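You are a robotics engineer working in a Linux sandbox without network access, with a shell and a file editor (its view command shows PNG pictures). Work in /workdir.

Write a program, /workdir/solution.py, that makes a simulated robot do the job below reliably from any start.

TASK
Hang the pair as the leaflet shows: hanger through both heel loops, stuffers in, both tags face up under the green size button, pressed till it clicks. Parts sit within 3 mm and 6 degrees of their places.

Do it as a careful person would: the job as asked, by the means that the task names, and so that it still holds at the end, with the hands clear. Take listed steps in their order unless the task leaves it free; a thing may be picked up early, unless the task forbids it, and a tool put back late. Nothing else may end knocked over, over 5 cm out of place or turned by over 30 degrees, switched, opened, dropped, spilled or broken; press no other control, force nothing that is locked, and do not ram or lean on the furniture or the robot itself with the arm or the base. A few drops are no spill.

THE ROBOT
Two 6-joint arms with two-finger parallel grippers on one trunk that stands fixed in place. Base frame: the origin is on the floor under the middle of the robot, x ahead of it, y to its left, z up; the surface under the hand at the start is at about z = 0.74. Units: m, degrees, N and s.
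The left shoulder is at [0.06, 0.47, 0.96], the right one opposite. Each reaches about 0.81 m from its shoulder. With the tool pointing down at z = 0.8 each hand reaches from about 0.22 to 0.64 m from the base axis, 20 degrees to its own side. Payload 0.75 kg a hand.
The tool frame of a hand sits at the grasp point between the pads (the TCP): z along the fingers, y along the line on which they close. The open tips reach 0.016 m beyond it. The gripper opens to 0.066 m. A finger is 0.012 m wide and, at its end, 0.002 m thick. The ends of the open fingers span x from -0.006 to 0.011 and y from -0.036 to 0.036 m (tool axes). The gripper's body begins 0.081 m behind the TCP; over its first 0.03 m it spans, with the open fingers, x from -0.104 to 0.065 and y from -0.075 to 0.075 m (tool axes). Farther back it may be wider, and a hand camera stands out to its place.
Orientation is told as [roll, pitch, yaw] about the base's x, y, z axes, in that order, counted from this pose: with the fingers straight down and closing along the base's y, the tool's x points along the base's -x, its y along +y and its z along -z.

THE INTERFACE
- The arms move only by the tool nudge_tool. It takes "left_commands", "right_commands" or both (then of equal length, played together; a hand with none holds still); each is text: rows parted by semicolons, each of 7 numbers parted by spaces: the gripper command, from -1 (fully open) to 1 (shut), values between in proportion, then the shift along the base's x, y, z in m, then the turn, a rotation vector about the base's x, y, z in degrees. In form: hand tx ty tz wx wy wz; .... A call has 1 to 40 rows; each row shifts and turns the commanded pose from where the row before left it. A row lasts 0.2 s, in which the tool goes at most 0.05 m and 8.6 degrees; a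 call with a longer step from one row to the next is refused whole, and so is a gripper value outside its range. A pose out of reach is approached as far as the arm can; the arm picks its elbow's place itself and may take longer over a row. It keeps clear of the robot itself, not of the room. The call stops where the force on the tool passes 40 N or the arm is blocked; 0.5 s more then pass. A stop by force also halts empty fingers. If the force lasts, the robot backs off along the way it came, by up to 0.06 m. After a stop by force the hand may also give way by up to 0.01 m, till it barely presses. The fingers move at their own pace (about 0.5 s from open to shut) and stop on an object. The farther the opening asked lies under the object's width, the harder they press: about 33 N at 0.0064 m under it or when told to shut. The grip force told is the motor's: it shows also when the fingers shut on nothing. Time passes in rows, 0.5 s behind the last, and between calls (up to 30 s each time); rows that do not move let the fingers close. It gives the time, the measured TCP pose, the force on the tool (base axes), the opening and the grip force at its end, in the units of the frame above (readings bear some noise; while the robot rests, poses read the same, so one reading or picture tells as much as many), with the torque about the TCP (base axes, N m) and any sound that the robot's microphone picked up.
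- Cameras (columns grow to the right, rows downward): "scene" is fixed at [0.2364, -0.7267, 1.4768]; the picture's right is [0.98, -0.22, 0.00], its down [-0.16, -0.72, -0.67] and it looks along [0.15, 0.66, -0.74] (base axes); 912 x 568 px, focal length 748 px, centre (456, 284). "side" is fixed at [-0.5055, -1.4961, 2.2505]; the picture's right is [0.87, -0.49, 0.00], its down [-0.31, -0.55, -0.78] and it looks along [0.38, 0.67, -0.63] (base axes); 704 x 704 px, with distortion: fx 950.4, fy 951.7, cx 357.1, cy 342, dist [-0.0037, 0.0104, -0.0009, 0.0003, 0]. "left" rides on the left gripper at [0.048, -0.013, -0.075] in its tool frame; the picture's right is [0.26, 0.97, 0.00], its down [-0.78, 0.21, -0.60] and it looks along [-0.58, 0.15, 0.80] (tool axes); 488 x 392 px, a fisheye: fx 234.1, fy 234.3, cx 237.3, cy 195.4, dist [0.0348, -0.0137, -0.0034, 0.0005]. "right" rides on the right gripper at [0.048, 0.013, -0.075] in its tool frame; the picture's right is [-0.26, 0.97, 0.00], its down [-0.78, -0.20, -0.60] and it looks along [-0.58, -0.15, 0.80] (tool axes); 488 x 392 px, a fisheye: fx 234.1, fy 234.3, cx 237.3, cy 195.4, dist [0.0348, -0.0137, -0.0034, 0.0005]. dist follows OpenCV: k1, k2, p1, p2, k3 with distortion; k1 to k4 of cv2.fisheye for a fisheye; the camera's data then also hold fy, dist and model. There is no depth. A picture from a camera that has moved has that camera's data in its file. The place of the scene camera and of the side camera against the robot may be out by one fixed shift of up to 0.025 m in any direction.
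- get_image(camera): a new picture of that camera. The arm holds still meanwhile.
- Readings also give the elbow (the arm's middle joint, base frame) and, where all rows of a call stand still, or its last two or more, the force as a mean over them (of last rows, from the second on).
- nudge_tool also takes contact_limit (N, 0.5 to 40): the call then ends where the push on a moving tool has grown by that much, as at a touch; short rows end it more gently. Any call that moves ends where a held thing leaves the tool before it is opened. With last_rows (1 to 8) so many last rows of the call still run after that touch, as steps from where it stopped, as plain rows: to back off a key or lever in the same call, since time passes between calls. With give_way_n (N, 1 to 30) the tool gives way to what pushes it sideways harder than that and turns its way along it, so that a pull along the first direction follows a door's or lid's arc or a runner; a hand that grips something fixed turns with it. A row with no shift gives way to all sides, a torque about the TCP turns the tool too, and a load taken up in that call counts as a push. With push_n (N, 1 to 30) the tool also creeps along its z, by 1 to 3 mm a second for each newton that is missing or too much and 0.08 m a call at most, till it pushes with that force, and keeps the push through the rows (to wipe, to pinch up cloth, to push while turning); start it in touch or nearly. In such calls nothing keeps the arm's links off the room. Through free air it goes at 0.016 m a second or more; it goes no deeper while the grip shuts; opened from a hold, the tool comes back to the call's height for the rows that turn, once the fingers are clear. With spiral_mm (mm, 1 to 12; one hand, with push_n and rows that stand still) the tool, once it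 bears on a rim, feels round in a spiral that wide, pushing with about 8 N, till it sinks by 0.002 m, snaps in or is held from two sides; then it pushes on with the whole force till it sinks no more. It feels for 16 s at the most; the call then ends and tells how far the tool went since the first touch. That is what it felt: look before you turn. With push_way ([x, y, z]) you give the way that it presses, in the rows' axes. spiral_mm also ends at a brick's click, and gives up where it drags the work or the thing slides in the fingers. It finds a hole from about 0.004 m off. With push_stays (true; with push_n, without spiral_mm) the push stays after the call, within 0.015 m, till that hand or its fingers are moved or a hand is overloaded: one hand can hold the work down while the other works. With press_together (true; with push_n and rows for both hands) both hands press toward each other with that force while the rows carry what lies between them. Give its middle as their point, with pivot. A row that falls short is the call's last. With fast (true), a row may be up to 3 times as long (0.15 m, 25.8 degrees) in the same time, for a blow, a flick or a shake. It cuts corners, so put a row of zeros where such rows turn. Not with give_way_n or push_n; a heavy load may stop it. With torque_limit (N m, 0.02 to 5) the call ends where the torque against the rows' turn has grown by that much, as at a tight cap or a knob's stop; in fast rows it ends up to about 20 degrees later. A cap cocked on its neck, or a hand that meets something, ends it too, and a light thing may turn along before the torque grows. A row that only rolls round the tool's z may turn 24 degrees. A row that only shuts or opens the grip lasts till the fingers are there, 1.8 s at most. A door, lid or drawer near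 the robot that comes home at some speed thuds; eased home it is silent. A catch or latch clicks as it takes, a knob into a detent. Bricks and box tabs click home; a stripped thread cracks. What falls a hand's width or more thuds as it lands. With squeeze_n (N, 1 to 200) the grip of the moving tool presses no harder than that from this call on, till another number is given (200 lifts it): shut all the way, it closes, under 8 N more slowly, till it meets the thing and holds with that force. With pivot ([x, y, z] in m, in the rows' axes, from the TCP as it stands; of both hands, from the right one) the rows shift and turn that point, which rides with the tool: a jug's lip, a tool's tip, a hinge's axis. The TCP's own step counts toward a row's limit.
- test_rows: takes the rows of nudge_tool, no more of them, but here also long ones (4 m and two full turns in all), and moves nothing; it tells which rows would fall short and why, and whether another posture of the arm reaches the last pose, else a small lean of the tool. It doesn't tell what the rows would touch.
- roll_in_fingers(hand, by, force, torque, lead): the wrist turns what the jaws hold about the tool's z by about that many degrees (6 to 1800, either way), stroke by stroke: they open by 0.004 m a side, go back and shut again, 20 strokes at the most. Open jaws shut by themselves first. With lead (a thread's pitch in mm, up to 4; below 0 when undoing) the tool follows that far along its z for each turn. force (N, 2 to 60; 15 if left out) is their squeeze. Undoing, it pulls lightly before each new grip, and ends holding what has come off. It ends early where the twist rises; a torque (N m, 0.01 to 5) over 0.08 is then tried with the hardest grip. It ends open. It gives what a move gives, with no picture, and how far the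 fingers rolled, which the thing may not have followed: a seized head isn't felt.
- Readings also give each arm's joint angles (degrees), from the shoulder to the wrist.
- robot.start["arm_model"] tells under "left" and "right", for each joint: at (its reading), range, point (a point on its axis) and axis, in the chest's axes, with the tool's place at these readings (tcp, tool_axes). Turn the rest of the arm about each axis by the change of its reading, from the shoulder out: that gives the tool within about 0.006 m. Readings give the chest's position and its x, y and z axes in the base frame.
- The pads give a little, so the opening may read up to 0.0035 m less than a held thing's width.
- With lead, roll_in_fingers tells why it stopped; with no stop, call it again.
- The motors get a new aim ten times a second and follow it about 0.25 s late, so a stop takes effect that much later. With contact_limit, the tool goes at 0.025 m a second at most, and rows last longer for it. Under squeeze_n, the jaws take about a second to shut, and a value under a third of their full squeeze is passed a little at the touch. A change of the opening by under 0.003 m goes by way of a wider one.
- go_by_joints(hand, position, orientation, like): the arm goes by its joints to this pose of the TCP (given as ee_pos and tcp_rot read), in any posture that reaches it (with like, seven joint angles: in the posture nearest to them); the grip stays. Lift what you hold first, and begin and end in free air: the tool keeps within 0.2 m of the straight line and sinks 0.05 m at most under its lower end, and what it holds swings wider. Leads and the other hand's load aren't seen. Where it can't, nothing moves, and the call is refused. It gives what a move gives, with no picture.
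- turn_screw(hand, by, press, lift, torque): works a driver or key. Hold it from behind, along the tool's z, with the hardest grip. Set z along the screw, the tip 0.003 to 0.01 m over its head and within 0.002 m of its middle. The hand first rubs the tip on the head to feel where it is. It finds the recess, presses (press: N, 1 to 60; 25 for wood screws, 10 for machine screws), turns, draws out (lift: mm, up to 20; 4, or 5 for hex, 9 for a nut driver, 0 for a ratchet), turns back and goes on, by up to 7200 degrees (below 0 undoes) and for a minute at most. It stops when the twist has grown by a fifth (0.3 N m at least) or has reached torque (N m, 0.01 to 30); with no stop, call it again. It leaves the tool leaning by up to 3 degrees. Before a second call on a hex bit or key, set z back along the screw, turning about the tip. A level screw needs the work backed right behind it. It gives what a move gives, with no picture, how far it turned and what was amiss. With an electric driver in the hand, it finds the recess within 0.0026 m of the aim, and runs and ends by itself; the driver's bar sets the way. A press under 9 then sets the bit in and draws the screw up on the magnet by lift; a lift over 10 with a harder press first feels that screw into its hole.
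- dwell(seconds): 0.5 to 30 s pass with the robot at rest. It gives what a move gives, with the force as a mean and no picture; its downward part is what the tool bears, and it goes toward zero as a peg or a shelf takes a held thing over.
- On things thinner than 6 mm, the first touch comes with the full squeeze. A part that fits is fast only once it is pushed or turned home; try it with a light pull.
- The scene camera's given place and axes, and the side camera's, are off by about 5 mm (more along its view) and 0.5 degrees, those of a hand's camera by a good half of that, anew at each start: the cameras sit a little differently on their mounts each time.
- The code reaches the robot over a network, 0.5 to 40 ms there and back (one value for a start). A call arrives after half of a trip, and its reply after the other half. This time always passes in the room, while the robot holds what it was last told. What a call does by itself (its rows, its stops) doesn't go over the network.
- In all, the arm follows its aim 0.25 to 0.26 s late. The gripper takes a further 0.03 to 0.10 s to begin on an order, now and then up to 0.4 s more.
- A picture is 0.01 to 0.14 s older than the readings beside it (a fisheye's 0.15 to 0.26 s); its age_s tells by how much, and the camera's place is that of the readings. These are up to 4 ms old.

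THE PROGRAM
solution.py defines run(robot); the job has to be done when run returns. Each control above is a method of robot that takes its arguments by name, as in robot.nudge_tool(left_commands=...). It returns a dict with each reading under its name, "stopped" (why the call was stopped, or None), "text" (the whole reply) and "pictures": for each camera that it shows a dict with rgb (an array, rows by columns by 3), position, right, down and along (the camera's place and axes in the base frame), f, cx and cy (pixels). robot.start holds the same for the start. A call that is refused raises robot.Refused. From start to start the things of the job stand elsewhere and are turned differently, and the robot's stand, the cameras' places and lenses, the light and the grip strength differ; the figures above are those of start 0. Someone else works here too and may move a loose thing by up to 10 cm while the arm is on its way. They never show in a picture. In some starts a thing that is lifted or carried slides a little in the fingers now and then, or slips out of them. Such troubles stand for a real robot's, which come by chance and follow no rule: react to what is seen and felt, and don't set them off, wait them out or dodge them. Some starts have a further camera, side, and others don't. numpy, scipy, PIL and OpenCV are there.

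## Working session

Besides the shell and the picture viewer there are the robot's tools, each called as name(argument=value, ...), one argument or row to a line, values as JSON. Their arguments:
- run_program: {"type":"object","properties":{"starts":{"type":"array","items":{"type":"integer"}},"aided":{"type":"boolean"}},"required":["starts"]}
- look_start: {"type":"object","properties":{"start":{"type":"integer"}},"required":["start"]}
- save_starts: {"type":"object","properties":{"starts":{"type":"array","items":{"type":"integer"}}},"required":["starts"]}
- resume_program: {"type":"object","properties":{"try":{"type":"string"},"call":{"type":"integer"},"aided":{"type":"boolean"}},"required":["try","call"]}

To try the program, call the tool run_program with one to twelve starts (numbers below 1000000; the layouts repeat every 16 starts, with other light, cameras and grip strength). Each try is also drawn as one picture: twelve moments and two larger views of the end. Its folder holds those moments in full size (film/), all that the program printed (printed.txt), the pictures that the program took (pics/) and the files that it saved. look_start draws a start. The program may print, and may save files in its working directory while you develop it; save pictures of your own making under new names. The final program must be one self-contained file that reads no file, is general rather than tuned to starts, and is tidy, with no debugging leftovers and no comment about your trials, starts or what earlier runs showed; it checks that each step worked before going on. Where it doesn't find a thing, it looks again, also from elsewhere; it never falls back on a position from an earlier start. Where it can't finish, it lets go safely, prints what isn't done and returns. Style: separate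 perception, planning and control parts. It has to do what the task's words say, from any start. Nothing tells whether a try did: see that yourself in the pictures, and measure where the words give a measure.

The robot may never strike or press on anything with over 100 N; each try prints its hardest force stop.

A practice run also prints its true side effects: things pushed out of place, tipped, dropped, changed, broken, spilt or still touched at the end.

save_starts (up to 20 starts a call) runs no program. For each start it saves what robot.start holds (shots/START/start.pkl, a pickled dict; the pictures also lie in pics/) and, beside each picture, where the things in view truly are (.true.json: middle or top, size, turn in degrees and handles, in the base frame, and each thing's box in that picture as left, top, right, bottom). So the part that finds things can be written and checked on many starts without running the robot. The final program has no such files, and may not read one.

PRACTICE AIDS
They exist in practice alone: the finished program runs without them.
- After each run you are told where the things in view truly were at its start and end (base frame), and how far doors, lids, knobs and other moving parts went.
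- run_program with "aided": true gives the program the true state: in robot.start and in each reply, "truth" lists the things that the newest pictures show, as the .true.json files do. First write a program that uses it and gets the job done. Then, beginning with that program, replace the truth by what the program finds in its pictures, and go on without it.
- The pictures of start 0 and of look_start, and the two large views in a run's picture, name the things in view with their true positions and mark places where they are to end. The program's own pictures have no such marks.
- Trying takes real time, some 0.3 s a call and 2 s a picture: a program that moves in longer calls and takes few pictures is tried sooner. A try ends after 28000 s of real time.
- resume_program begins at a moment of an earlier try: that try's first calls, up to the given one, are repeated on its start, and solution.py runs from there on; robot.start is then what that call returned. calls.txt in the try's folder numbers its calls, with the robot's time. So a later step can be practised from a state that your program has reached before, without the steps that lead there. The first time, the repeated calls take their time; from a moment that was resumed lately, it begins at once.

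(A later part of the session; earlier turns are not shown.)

View /workdir/runs/048_start1113/film.png

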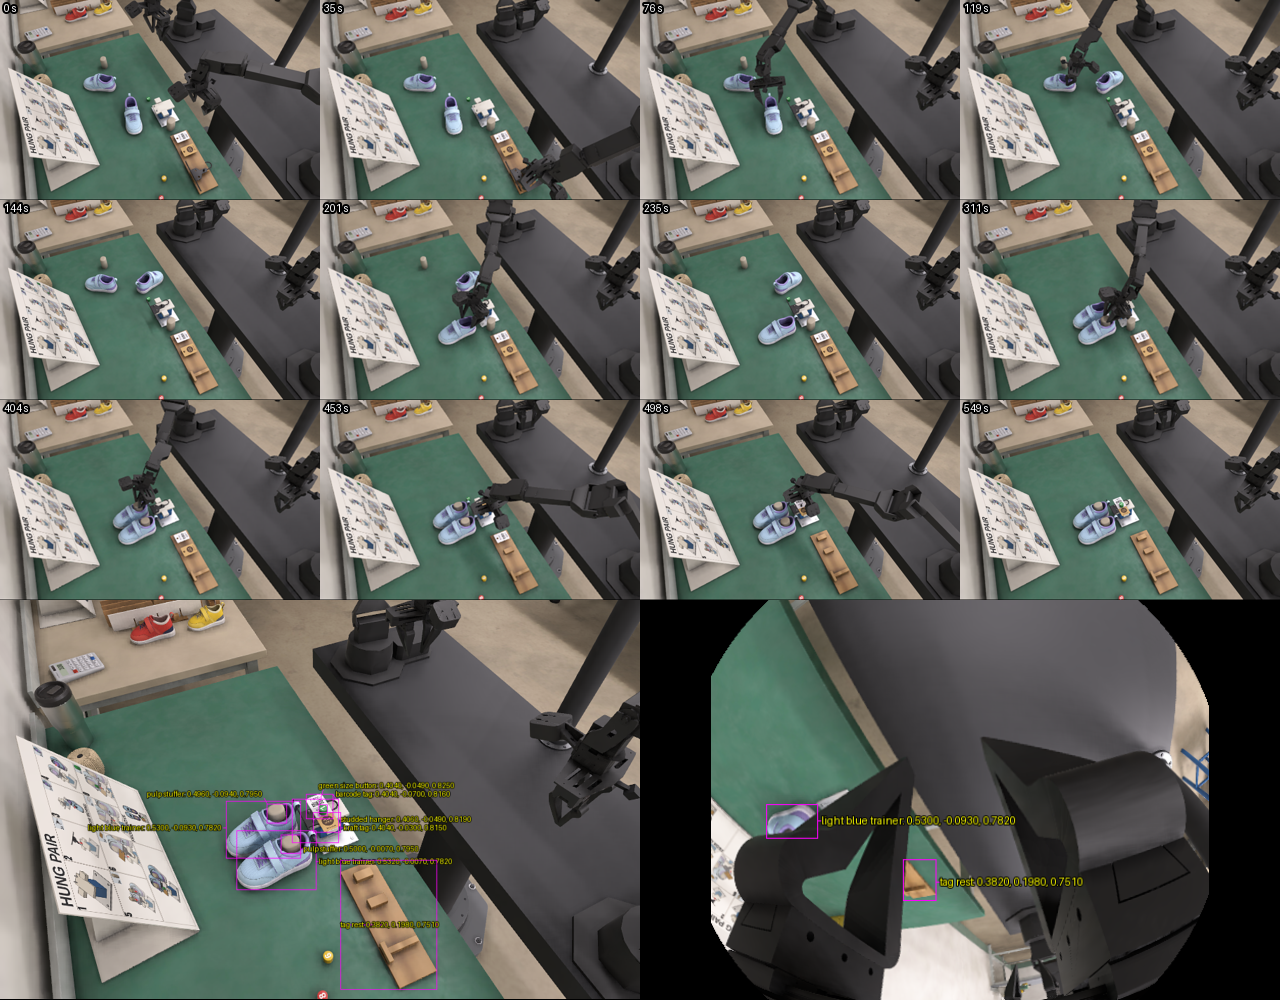

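```bash
cd /workdir && cat dev/sheet.py | head -40; python dev/sheet.py 048_start1113 125 146 12; cp v/o.png v/a1.png; python dev/sheet.py 048_start1113 215 236 12; cp v/o.png v/a2.png; python dev/sheet.py 048_start1107 168 188 12; cp v/o.png v/a3.png; python dev/sheet.py 048_start1107 322 356 12; cp v/o.png v/a4.png; sed -n 400,480p src/80_job.py; grep -n "def leaflet_steps" -A45 src/60_plan.py; grep -n "class Step" -A50 src/60_plan.py
```

```text
# sheet.py RUN t0 t1 [n] : the program's own pictures between two times
import sys,glob,cv2,numpy as np
run,t0,t1=sys.argv[1],float(sys.argv[2]),float(sys.argv[3]); n=int(sys.argv[4]) if len(sys.argv)>4 else 20
T=[float(l.split()[1]) for l in open(f'/workdir/runs/{run}/calls.txt') if 'get_image' in l]
F=sorted(f for f in glob.glob(f'/workdir/runs/{run}/pics/*.png')); F=F[len(F)-len(T):]
S=[(t,f) for t,f in zip(T,F) if t0<=t<=t1 and (len(sys.argv)<6 or any(c in f.split('/')[-1] for c in sys.argv[5].split(',')))]
S=[S[i] for i in np.unique(np.linspace(0,len(S)-1,min(n,len(S))).round().astype(int))]
ims=[]
for t,f in S:
    im=cv2.resize(cv2.imread(f),(366,270),interpolation=cv2.INTER_AREA); cv2.putText(im,'%.0f %s'%(t,f.split('/')[-1][:-4]),(4,16),0,.5,(0,255,255),1); ims.append(im)
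while len(ims)%5: ims.append(0*ims[0])
cv2.imwrite('/workdir/v/o.png',np.vstack([np.hstack(ims[k:k+5]) for k in range(0,len(ims),5)]))
        if self.has_dropped:
            self.inspect()
        self.audit("scene")
        self.find_missing(step)
        if step is not self.next_step():
            return
        things = [thing for thing in self.planner.candidates(step) if thing.found]
        carry = self.planner.next_carry(step, things) if things and self.scene.one(JIG).found else None
        if carry is None:
            step.tries += self.MOST_TRIES // 4
            for thing in things:
                self.look_over(thing.middle[:2])
                self.look_over(step.goal(self.scene).pose[:2, 3])
            raise Setback("no hand can bring the %s" % step.kind.name)
        try:
            self.carry_out(carry, step)
        except Setback as setback:
            self.planner.failures += [] if isinstance(setback, Surprise) else [carry]
            raise

    def work(self):
        """Always turns to the first step that is not done, until none is left or one will not go."""
        while True:
            step = self.next_step()
            if step is None or step.tries >= self.MOST_TRIES:
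                return
            is_correction = step.is_within(self.scene, self.WIDEST_LIMIT)
            try:
                self.advance(step)
            except Setback:
                self.recover(step)
            step.tries, step.corrections = step.tries + 1, step.corrections + is_correction

    def do(self):
        for stage in (self.survey, self.work, self.look_round):
            try:
                stage()
            except Setback:
                self.recover(self.steps[0])
        undone = [step.kind.name for step in self.steps if not step.is_within(self.scene, self.ASKED_LIMIT)]
        print("Not done: " + ", ".join(undone) if undone else "The pair is hung.")


def run(robot):
    Job(robot).do()
416:def leaflet_steps():
417-    def from_above(*heights):
418-        return np.outer(heights, UP)
419-
420-    hanger = Step(HANGER, place(0, 0, 70), None, from_above(36, 14))
421-    threading = np.array([(2.3, 30, 82), (2.3, 30, 30), (2.3, 29, 1), (2.3, 14, 1), (2.1, 0, 1)])
422-    shoes = [Step(kind, place(18, 42.7 * side, 0), None, threading * (1, side, 1))
423-             for kind, side in zip(SHOES, (1, -1))]
424-    stuffing = np.array([(1, -1.5, 76), (1, -1.5, 56), (0.7, -0.2, 10)])
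425-    stuffers = [Step(STUFFER, shoe.on_jig @ place(46.5, 0.5 * side, 23.3) @ frame((0, 0, 0), rot_y(1.6 * DEG)), shoe,
426-                     stuffing * (1, side, 1)) for shoe, side in zip(shoes, (1, -1))]
427-    return [hanger, *shoes, *stuffers,
428-            Step(KRAFT_TAG, place(-28.1, 0, 74, -90), hanger, from_above(38, 20)),
429-            Step(BARCODE_TAG, place(-28.1, 0, 75, 90), hanger, from_above(38, 19)),
430-            Step(BUTTON, place(-28.1, 0, 76), hanger, from_above(36, 17))]
431-
432-
433-@dataclass
434-class Carry:
435-    """One pick and place."""
436-    thing: Thing
437-    tool: Tool
438-    grasp: Grasp
439-    goal: Goal
440-    cost: float
441-
442-
443-@dataclass
444-class Planner:
445-    """Chooses the next carry toward a step, minding the steps still to come.  In thinking ahead it
446-    may overlook some things, or keep the room of some bodies free."""
447-    scene: Scene
448-    steps: list
449-    failures: list = field(default_factory=list)
450-    overlooked: list = field(default_factory=list)
451-    reserved: list = field(default_factory=list)
452-
453-    EASY, HARD, RELAY = 7.0, 25.0, 4.0
454-
455-    def take_stock(self):
456-        """Notes for each step which part, if any, lies at or about its place.  A shoe counts only
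457-        while the hanger sits on its pins."""
458-        for step in self.steps:
459-            step.thing = None
460-            is_ready = step.base.thing if step.base else step.kind is HANGER or self.steps[0].is_within(self.scene, 4)
461-            for thing in self.scene.all(step.kind) if is_ready else ():
380:class Step:
381-    """A step of the leaflet: a kind of part, its place on the jig, the step that it rests on, and the
382-    shifts in millimetres by way of which it comes in."""
383-    kind: Kind
384-    on_jig: np.ndarray
385-    base: "Step"
386-    approach: np.ndarray
387-    thing: Thing = None
388-    tries: int = 0
389-    corrections: int = 0
390-
391-    def is_within(self, scene, millimetres):
392-        """Whether its part sits within that distance, and twice as many degrees, of its place, be that told
393-        from a shoe or from the jig; the button must have clicked."""
394-        if self.thing is None or not self.thing.found:
395-            return False
396-        if self.kind is BUTTON:
397-            return scene.latched
398-        distance, turn, tilt = np.max([self.goal(scene, share).miss(self.thing) for share in (0, 1)], axis=0)
399-        return distance < millimetres * MM and max(turn, tilt) < 2 * millimetres * DEG
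400-
401-    def planned_goal(self, scene):
402-        return Goal(scene.one(JIG), self.on_jig, self.approach * MM)
403-
404-    def goal(self, scene, share=0.5):
405-        """The place as it follows from where the base truly lies.  The tags keep square to the jig
406-        though the hanger has play on its pins; a stuffer makes up for a share of what its shoe is off."""
407-        planned = self.planned_goal(scene)
408-        if self.base is None:
409-            return planned
410-        base, local = self.base.thing, inverse(self.base.on_jig) @ self.on_jig
411-        shares = (0, 0, 0, 0, 0, 1) if base.kind is HANGER else (share, share, 0, 0, 0, 0)
412-        local = twisted(local, shares * twist_between(local, inverse(base.pose) @ planned.pose))
413-        return Goal(base, local, planned.approach)
414-
415-
416-def leaflet_steps():
417-    def from_above(*heights):
418-        return np.outer(heights, UP)
419-
420-    hanger = Step(HANGER, place(0, 0, 70), None, from_above(36, 14))
421-    threading = np.array([(2.3, 30, 82), (2.3, 30, 30), (2.3, 29, 1), (2.3, 14, 1), (2.1, 0, 1)])
422-    shoes = [Step(kind, place(18, 42.7 * side, 0), None, threading * (1, side, 1))
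423-             for kind, side in zip(SHOES, (1, -1))]
424-    stuffing = np.array([(1, -1.5, 76), (1, -1.5, 56), (0.7, -0.2, 10)])
425-    stuffers = [Step(STUFFER, shoe.on_jig @ place(46.5, 0.5 * side, 23.3) @ frame((0, 0, 0), rot_y(1.6 * DEG)), shoe,
426-                     stuffing * (1, side, 1)) for shoe, side in zip(shoes, (1, -1))]
427-    return [hanger, *shoes, *stuffers,
428-            Step(KRAFT_TAG, place(-28.1, 0, 74, -90), hanger, from_above(38, 20)),
429-            Step(BARCODE_TAG, place(-28.1, 0, 75, 90), hanger, from_above(38, 19)),
430-            Step(BUTTON, place(-28.1, 0, 76), hanger, from_above(36, 17))]
```

View /workdir/v/a1.png

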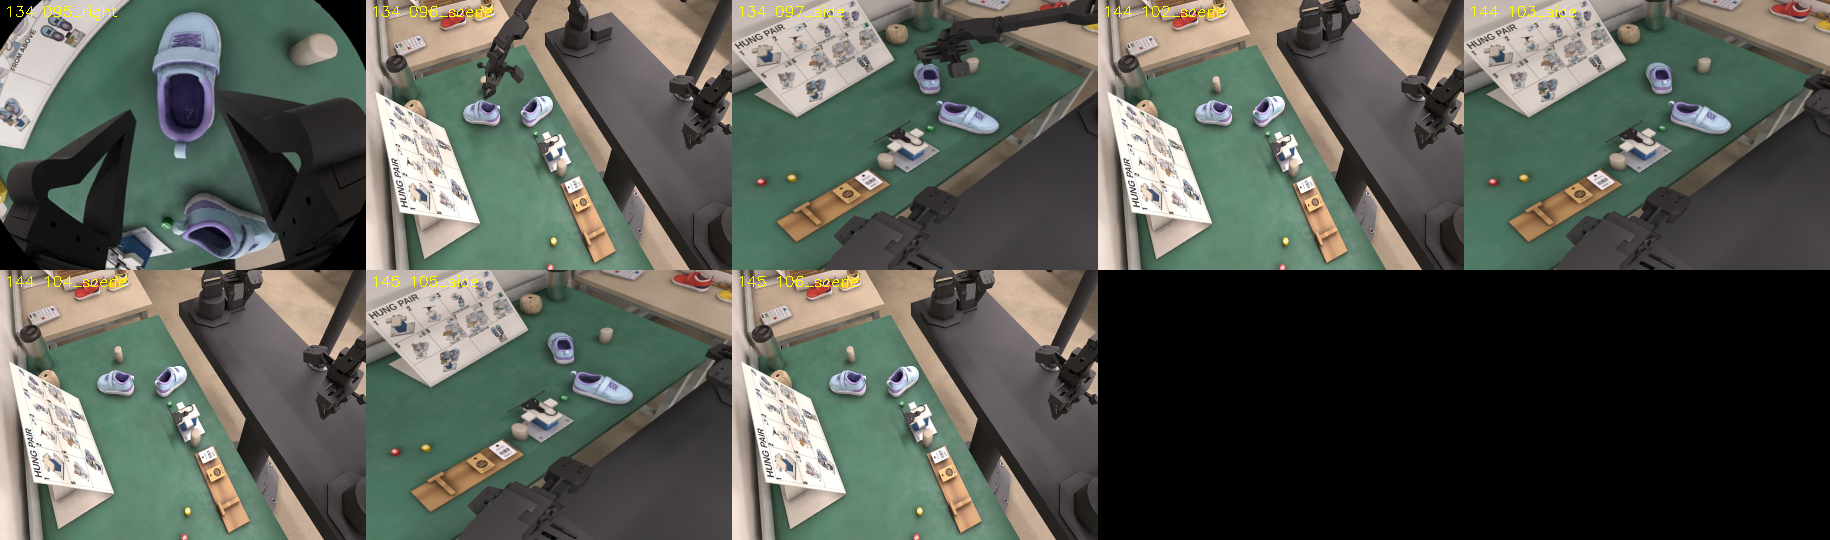

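View /workdir/v/a2.png

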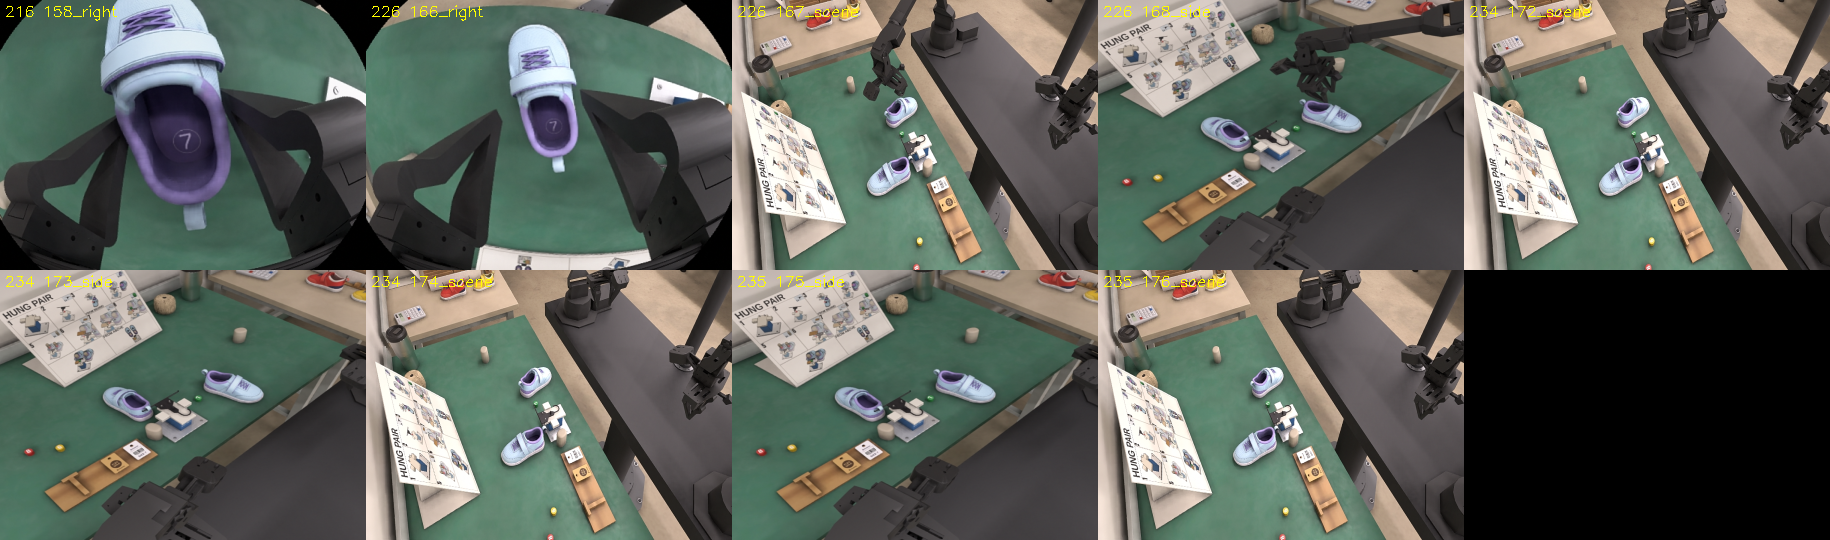

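View /workdir/v/a3.png

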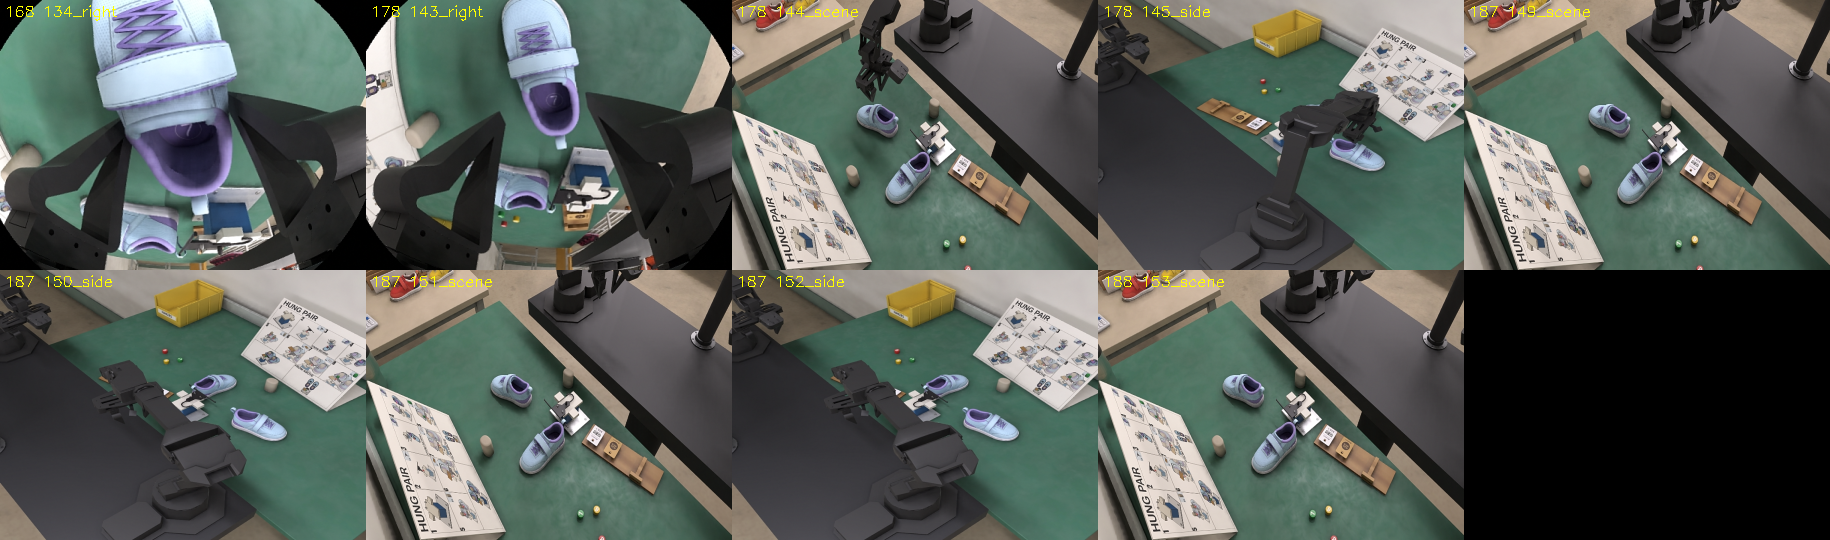

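View /workdir/v/a4.png

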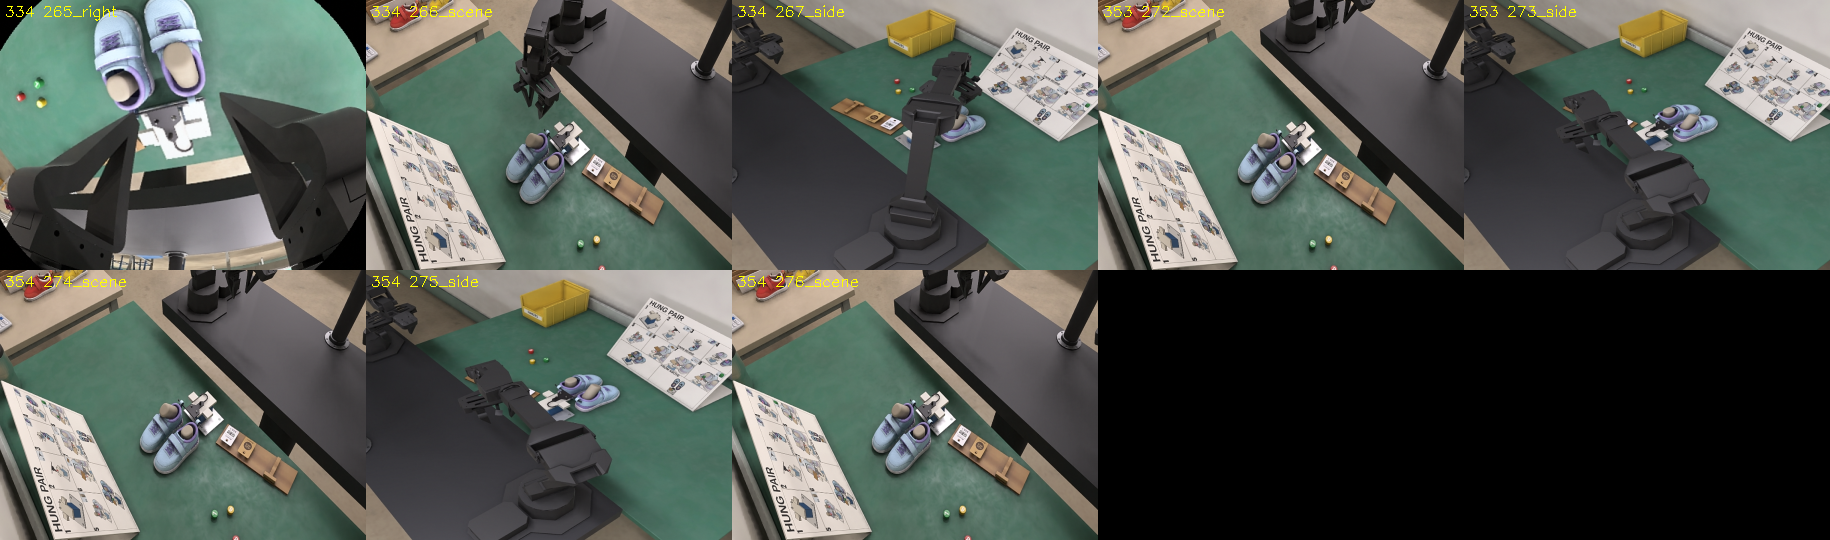

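```bash
cd /workdir && ls runs/048_start1113 | head; ls dev; cat dev/sb.py; python dev/sb.py 047_start1106 047_start1095 047_start1102 | cut -c1-220 | tail -40
```

```text
calls.txt
film
film.png
pics
printed.txt
solution.py
a1.py
a10.py
a2.py
a3.py
a4.py
a5.py
a6.py
a7.py
a8.py
a9.py
aerr.py
b.py
b1.py
ba.py
bel.py
bias.py
bt.py
build.py
c1.py
c2.py
c3.py
c4.py
c5.py
c5b.py
c5c.py
c6.py
c7.py
c8.py
c9.py
ch.py
cmp.py
crop.py
debug.py
det.py
det2.py
dl.sh
e1.py
e10.py
e11.py
e12.py
e13.py
e14.py
e15.py
e16.py
e17.py
e2.py
e3.py
e4.py
e5.py
e6.py
e7.py
e8.py
e9.py
ed.py
ends.py
ev.sh
evf.py
exlib.py
fall.py
fin.py
fing.py
fjig.py
frest.py
fshoe.py
fshoe2.py
ft.py
held.py
hm.py
hs.py
leaf.py
lf1.py
lg.sh
lib.py
mc.py
mem.py
mont.py
mp.py
mv.py
old30.py
p1.py
p2.py
p20.py
p21.py
p22.py
p3.py
pl.py
plot.py
pm.py
qs.py
qs2.py
rail.py
rec.py
redisc.py
rep.py
rf.py
rum.py
sb.py
shade.py
shapes.py
sheet.py
sm.sh
sp.py
sp2.py
st1.py
stuf_data.py
stuf_fit.py
t1.py
t10.py
t2.py
t3.py
t4.py
t5.py
t6.py
t7.py
t8.py
t9.py
tip.py
tip2.py
tip3.py
tl.py
tr.py
u1.py
u2.py
u3.py
u4.py
u5.py
u6.py
u7.py
u8.py
vv.py
we.py
we2.py
from cmp import *
import os,re
for run in sys.argv[1:]:
    L=open(f'/workdir/runs/{run}/log.txt').read().split('\n'); marks=[]; last=None
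    for l in L:
        p=re.search(r'pic (\d+) call',l)
        if p: last=int(p.group(1))
        if 'PLACED' in l or 'brought stuffer' in l: marks.append((last,l[7:26].strip()))
    marks.append((last,'end')); print(run)
    for i,what in marks:
        sc,d,pic=restore(run,i); J=inverse(sc.one(JIG).pose); out=[]
        for t in sorted([t for t in sc.things if t.kind in SHOES or t.kind is STUFFER],key=lambda t:(t.kind is STUFFER,-t.middle[1])):
            m=apply(J,t.middle)/MM
            if abs(abs(m[1])-43)<8 and 50<m[0]<120:
                up=(J@t.pose)[:3,2]/DEG
                out.append('%s(%.1f,%.1f'%(t.name[:2],m[0]+25.7,m[1])+(' lean %.1f,%.1f)'%(up[0],up[1]) if t.kind is STUFFER else ')'))
        if len(out)>1: print('  %3d %-18s'%(i,what),' '.join(out))
047_start1106
   55 PLACED right shoe 1 le(127.8,43.7) ri(127.7,-43.2)
   66 brought stuffer 3  le(127.2,43.1) ri(126.9,-42.6) st(91.9,43.4 lean 1.7,-0.0)
   67 PLACED stuffer 1.6 le(127.2,43.0) ri(126.8,-42.5) st(91.8,44.4 lean 1.8,1.9)
   76 brought stuffer 4  le(128.0,43.2) ri(127.3,-42.3) st(92.3,44.5 lean 1.8,2.0)
   77 PLACED stuffer 0.7 le(128.0,43.2) ri(127.3,-42.3) st(92.3,44.5 lean 1.8,2.0)
   87 brought stuffer 3  le(127.9,43.3) ri(127.8,-43.2) st(92.3,44.7 lean 2.6,2.4) st(91.8,-42.6 lean 2.3,-0.3)
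   88 PLACED stuffer 0.7 le(127.9,43.3) ri(127.9,-43.2) st(92.3,44.7 lean 2.8,2.5) st(92.4,-43.9 lean 1.8,-1.8)
  100 PLACED kraft tag 0. le(127.9,43.4) ri(127.6,-42.4) st(92.3,44.9 lean 2.8,2.0) st(92.8,-43.5 lean 1.9,-1.9)
  110 PLACED barcode tag le(127.9,43.4) ri(127.7,-42.4) st(92.3,44.9 lean 2.8,2.0) st(92.8,-43.5 lean 1.9,-1.9)
  120 PLACED barcode tag le(127.8,43.4) ri(127.8,-42.6) st(92.4,44.8 lean 2.7,2.0) st(93.3,-44.1 lean 2.0,-2.0)
  133 PLACED green button le(127.7,43.5) ri(127.8,-42.6) st(92.4,44.7 lean 2.4,2.2) st(93.3,-44.0 lean 2.2,-1.8)
  135 end                le(127.7,43.5) ri(127.9,-42.6) st(92.4,44.7 lean 2.4,2.2) st(93.3,-44.0 lean 2.2,-1.8)
047_start1095
   51 PLACED right shoe 1 le(125.8,42.5) ri(127.8,-44.4)
   61 brought stuffer 3  le(126.9,43.7) ri(127.5,-44.2) st(91.5,43.1 lean 2.0,-0.3)
   62 PLACED stuffer 0.8 le(126.9,43.7) ri(127.4,-44.1) st(91.5,44.4 lean 1.7,1.5)
   72 brought stuffer 4  le(126.4,43.4) ri(127.7,-44.2) st(91.4,44.6 lean 2.3,2.5) st(91.8,-42.9 lean 1.3,0.1)
   73 PLACED stuffer 0.5 le(126.4,43.4) ri(127.7,-44.3) st(91.5,44.7 lean 2.2,2.5) st(92.0,-43.8 lean 1.2,-1.7)
   84 PLACED kraft tag 1. le(126.4,43.7) ri(127.7,-43.8) st(91.4,44.8 lean 2.0,2.0) st(92.0,-43.5 lean 1.3,-1.8)
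   94 PLACED barcode tag le(126.4,43.8) ri(127.9,-43.7) st(91.4,44.8 lean 2.0,2.0) st(92.4,-43.4 lean 1.0,-2.1)
  107 PLACED green button le(126.3,43.9) ri(127.8,-43.9) st(91.3,44.9 lean 2.0,1.8) st(92.3,-43.4 lean 1.1,-2.1)
  109 end                le(126.3,43.9) ri(127.8,-43.9) st(91.3,44.9 lean 2.0,1.8) st(92.3,-43.4 lean 1.1,-2.1)
047_start1102
   61 PLACED right shoe 0 le(127.9,42.1) ri(126.5,-43.2)
   71 brought stuffer 7  le(127.0,42.7) ri(126.3,-43.6) st(93.8,43.7 lean 1.7,0.4)
   73 brought stuffer 6  le(127.1,43.0) ri(126.3,-43.6) st(92.7,43.4 lean 2.1,0.6)
   75 brought stuffer 6  le(127.0,43.2) ri(126.4,-43.6) st(92.3,42.6 lean 2.2,0.8)
   76 PLACED stuffer 2.1 le(127.1,43.2) ri(126.4,-43.6) st(92.8,44.3 lean 1.1,2.1)
   87 brought stuffer 3  le(127.3,43.2) ri(126.6,-44.0) st(93.0,44.4 lean 1.4,2.5) st(91.7,-43.2 lean 2.2,-0.2)
   88 brought stuffer 3  le(127.3,43.2) ri(126.8,-43.8) st(93.1,44.4 lean 1.4,2.6) st(90.8,-44.0 lean 2.3,-0.1)
   89 PLACED stuffer 1.4 le(127.3,43.2) ri(126.8,-43.8) st(93.1,44.4 lean 1.4,2.7) st(90.9,-44.9 lean 1.7,-1.8)
  100 PLACED kraft tag 0. le(127.6,43.4) ri(126.6,-43.7) st(93.2,44.4 lean 1.5,3.0) st(91.0,-44.9 lean 1.6,-2.0)
  110 PLACED barcode tag le(127.6,43.4) ri(126.5,-43.6) st(93.1,44.5 lean 1.6,3.0) st(91.1,-44.9 lean 1.7,-2.2)
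  122 PLACED green button le(127.6,43.4) ri(126.4,-43.7) st(93.2,44.6 lean 1.5,2.7) st(91.1,-44.9 lean 1.6,-2.2)
  124 end                le(127.6,43.5) ri(126.5,-43.7) st(93.2,44.6 lean 1.5,2.7) st(91.1,-44.9 lean 1.6,-2.2)
```

View /workdir/start0/pics/000_scene.png

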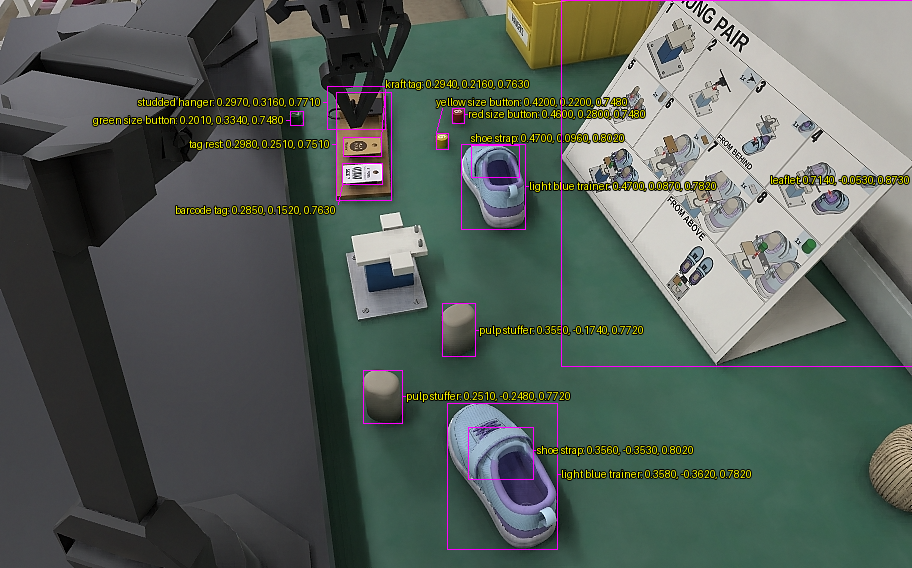

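```bash
cd /workdir && cat dev/leaf.py | head -60; echo -----; cat dev/lf1.py | head -80; ls -t v | grep -i -E "leaf|lf" | head -20; ls v | wc -l; grep -n "STUFFER" src/25_parts.py src/60_plan.py src/40_belief.py src/50_eyes.py | head -40
```

```text
import sys; sys.path.insert(0,'dev')
from mont import *
from exlib import *
from scipy.optimize import least_squares
def rect(c,o,u,v,W,H,s):
    a,b=np.meshgrid(np.arange(W),np.arange(H))
    X=o+a.reshape(-1,1)*s*u+b.reshape(-1,1)*s*v
    m=project(c,X).reshape(H,W,2).astype(np.float32); return m
def plane(cen,yaw):
    Z=Rz(yaw+90); u=Z@np.array([0,-1,0.]); v=Z@np.array([-0.59,0,-0.807])
    return np.array(cen)-0.23*u-0.18*v,u,v
S=0.0004; W,H=1150,900
d=pickle.load(open('shots/8/start.pkl','rb')); c=d['pictures']['scene']
o,u,v=plane([0.7,-0.082,0.873],-97); m=rect(c,o,u,v,W,H,S); ref=cv2.remap(c['rgb'],m[...,0],m[...,1],cv2.INTER_LANCZOS4)
items=[(p,plane([0.714,-0.053,0.873],-82)) for d,p in pics('004_start0','leaf')]+[(p,plane([0.678,-0.15,0.873],-103)) for d,p in pics('006_start6','leaf')]
sift=cv2.SIFT_create(contrastThreshold=0.01)
g=lambda im:cv2.cvtColor(im,cv2.COLOR_RGB2GRAY)
def hp(x,s): 
    x=x.astype(np.float32); return cv2.GaussianBlur(x,(0,0),s)/(cv2.GaussianBlur(x,(0,0),15)+5)
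fing={}
for key,run in (('a','004_start0'),('b','006_start6')):
    for cam in ('left','right'):
        A=[g(p['rgb']) for d,p in pics(run,'leaf') if d['cam']==cam]
        if A: fing[key,cam]=cv2.erode((np.sort(A,0)[-2]>75).astype(np.uint8),np.ones((7,7)))
keys=[('a',d['cam']) for d,p in pics('004_start0','leaf')]+[('b','right')]*13
for it in range(2):
    kr,dr=sift.detectAndCompute(g(ref),None); UP=3
    acc=np.zeros((H*UP,W*UP,3),np.float32); wt=np.zeros((H*UP,W*UP),np.float32); poses=[]
    for (c,(o,u,v)),key in zip(items,keys):
        m=rect(c,o,u,v,W,H,S); im=cv2.remap(c['rgb'],m[...,0],m[...,1],cv2.INTER_CUBIC); mk=cv2.remap(fing[key],m[...,0],m[...,1],cv2.INTER_NEAREST)
        k,de=sift.detectAndCompute(cv2.GaussianBlur(g(im),(0,0),1.5 if it==0 else .5),mk)
        M=[a for a,b in cv2.BFMatcher().knnMatch(de,dr,2) if a.distance<0.85*b.distance]
        if len(M)<8: print('few'); continue
        A=np.float32([k[a.queryIdx].pt for a in M]); B=np.float32([kr[a.trainIdx].pt for a in M])
        Hm,inl=cv2.findHomography(B,A,cv2.RANSAC,3); 
        if inl.sum()<10: print('bad',inl.sum()); continue
        try: cc,Hm=cv2.findTransformECC(hp(g(ref),1),hp(g(im),2.0 if it==0 else 1),Hm.astype(np.float32),cv2.MOTION_HOMOGRAPHY,(3,60,1e-6),cv2.erode(mk,np.ones((31,31))),1)
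        except Exception as ex: print('ecc fail'); continue
        a,b=np.meshgrid(np.arange(W*UP,dtype=np.float32)/UP,np.arange(H*UP,dtype=np.float32)/UP)
        t=cv2.perspectiveTransform(np.dstack([a,b]),Hm); mm=cv2.remap(m,t[...,0],t[...,1],cv2.INTER_LINEAR,borderValue=(-99,-99))
        I=cv2.remap(c['rgb'],mm[...,0],mm[...,1],cv2.INTER_LANCZOS4).astype(np.float32); K=cv2.remap(fing[key],mm[...,0],mm[...,1],cv2.INTER_NEAREST,borderValue=0)
        K=K*((mm[...,0]>3)&(mm[...,0]<484)&(mm[...,1]>3))
        sm=cv2.resize(mm,(W//4,H//4),interpolation=cv2.INTER_NEAREST); res=np.abs(np.gradient(sm[...,0],axis=0)*np.gradient(sm[...,1],axis=1)-np.gradient(sm[...,0],axis=1)*np.gradient(sm[...,1],axis=0))/16
        res=cv2.resize(np.minimum(cv2.medianBlur(res,5),2),(W*UP,H*UP))
        small=cv2.resize(I,(W//4,H//4),interpolation=cv2.INTER_AREA); wh=cv2.resize(cv2.GaussianBlur(cv2.dilate(small,np.ones((21,21))),(0,0),5),(W*UP,H*UP))
        w=K*res**4+K*1e-9; acc+=I/(wh+1)*235*w[...,None]; wt+=w; print(key,len(M),inl.sum(),round(cc,2))
    big=np.where(wt[...,None]>0,acc/(wt[...,None]+1e-20),cv2.resize(ref,(W*UP,H*UP))).clip(0,255).astype(np.uint8)
    ref=cv2.warpAffine(cv2.GaussianBlur(big,(0,0),1),np.float32([[1/UP,0,0],[0,1/UP,0]]),(W,H))
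cv2.imwrite('v/leaf_big.png',big[...,::-1]); cv2.imwrite('v/m.png',cv2.resize(big,None,fx=.4,fy=.4,interpolation=cv2.INTER_AREA)[...,::-1])
-----
import cv2,numpy as np
im=cv2.imread('/workdir/v/leaf_big.png'); s=3450/2183
x0,y0,x1,y1=[int(v*s) for v in (1470,1200,1720,1570)]
c=cv2.resize(im[y0:y1,x0:x1],None,fx=2.8,fy=2.8,interpolation=cv2.INTER_CUBIC); print(x0,y0,c.shape)
cv2.imwrite('/workdir/v/o.png',c)
leaf_small.png
leaf_rect.png
leaf_big.png
leaf2.png
29
src/25_parts.py:172:STUFFER = Kind("stuffer", stuffer_mesh(), ("pulp",), period=math.pi, lying_heights=(15.4 * MM, 19.8 * MM))
src/60_plan.py:270:GRASPS = {HANGER: hanger_grasps(), STUFFER: stuffer_grasps(), BUTTON: button_grasps(),
src/60_plan.py:425:    stuffers = [Step(STUFFER, shoe.on_jig @ place(46.5, 0.5 * side, 23.3) @ frame((0, 0, 0), rot_y(1.6 * DEG)), shoe,
src/40_belief.py:201:        if self.kind is STUFFER and parent:
src/50_eyes.py:55:        kinds = [JIG, REST, LEFT_SHOE, RIGHT_SHOE, HANGER, KRAFT_TAG, BARCODE_TAG, STUFFER, STUFFER, BUTTON]
```

```bash
cd /workdir && python dev/lf1.py; python -c "
import cv2
im=cv2.imread('v/leaf_big.png'); cv2.imwrite('v/a1.png',cv2.resize(im,None,fx=.5,fy=.5,interpolation=cv2.INTER_AREA))"
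```

```text
2323 1896 (1638, 1106, 3)
```

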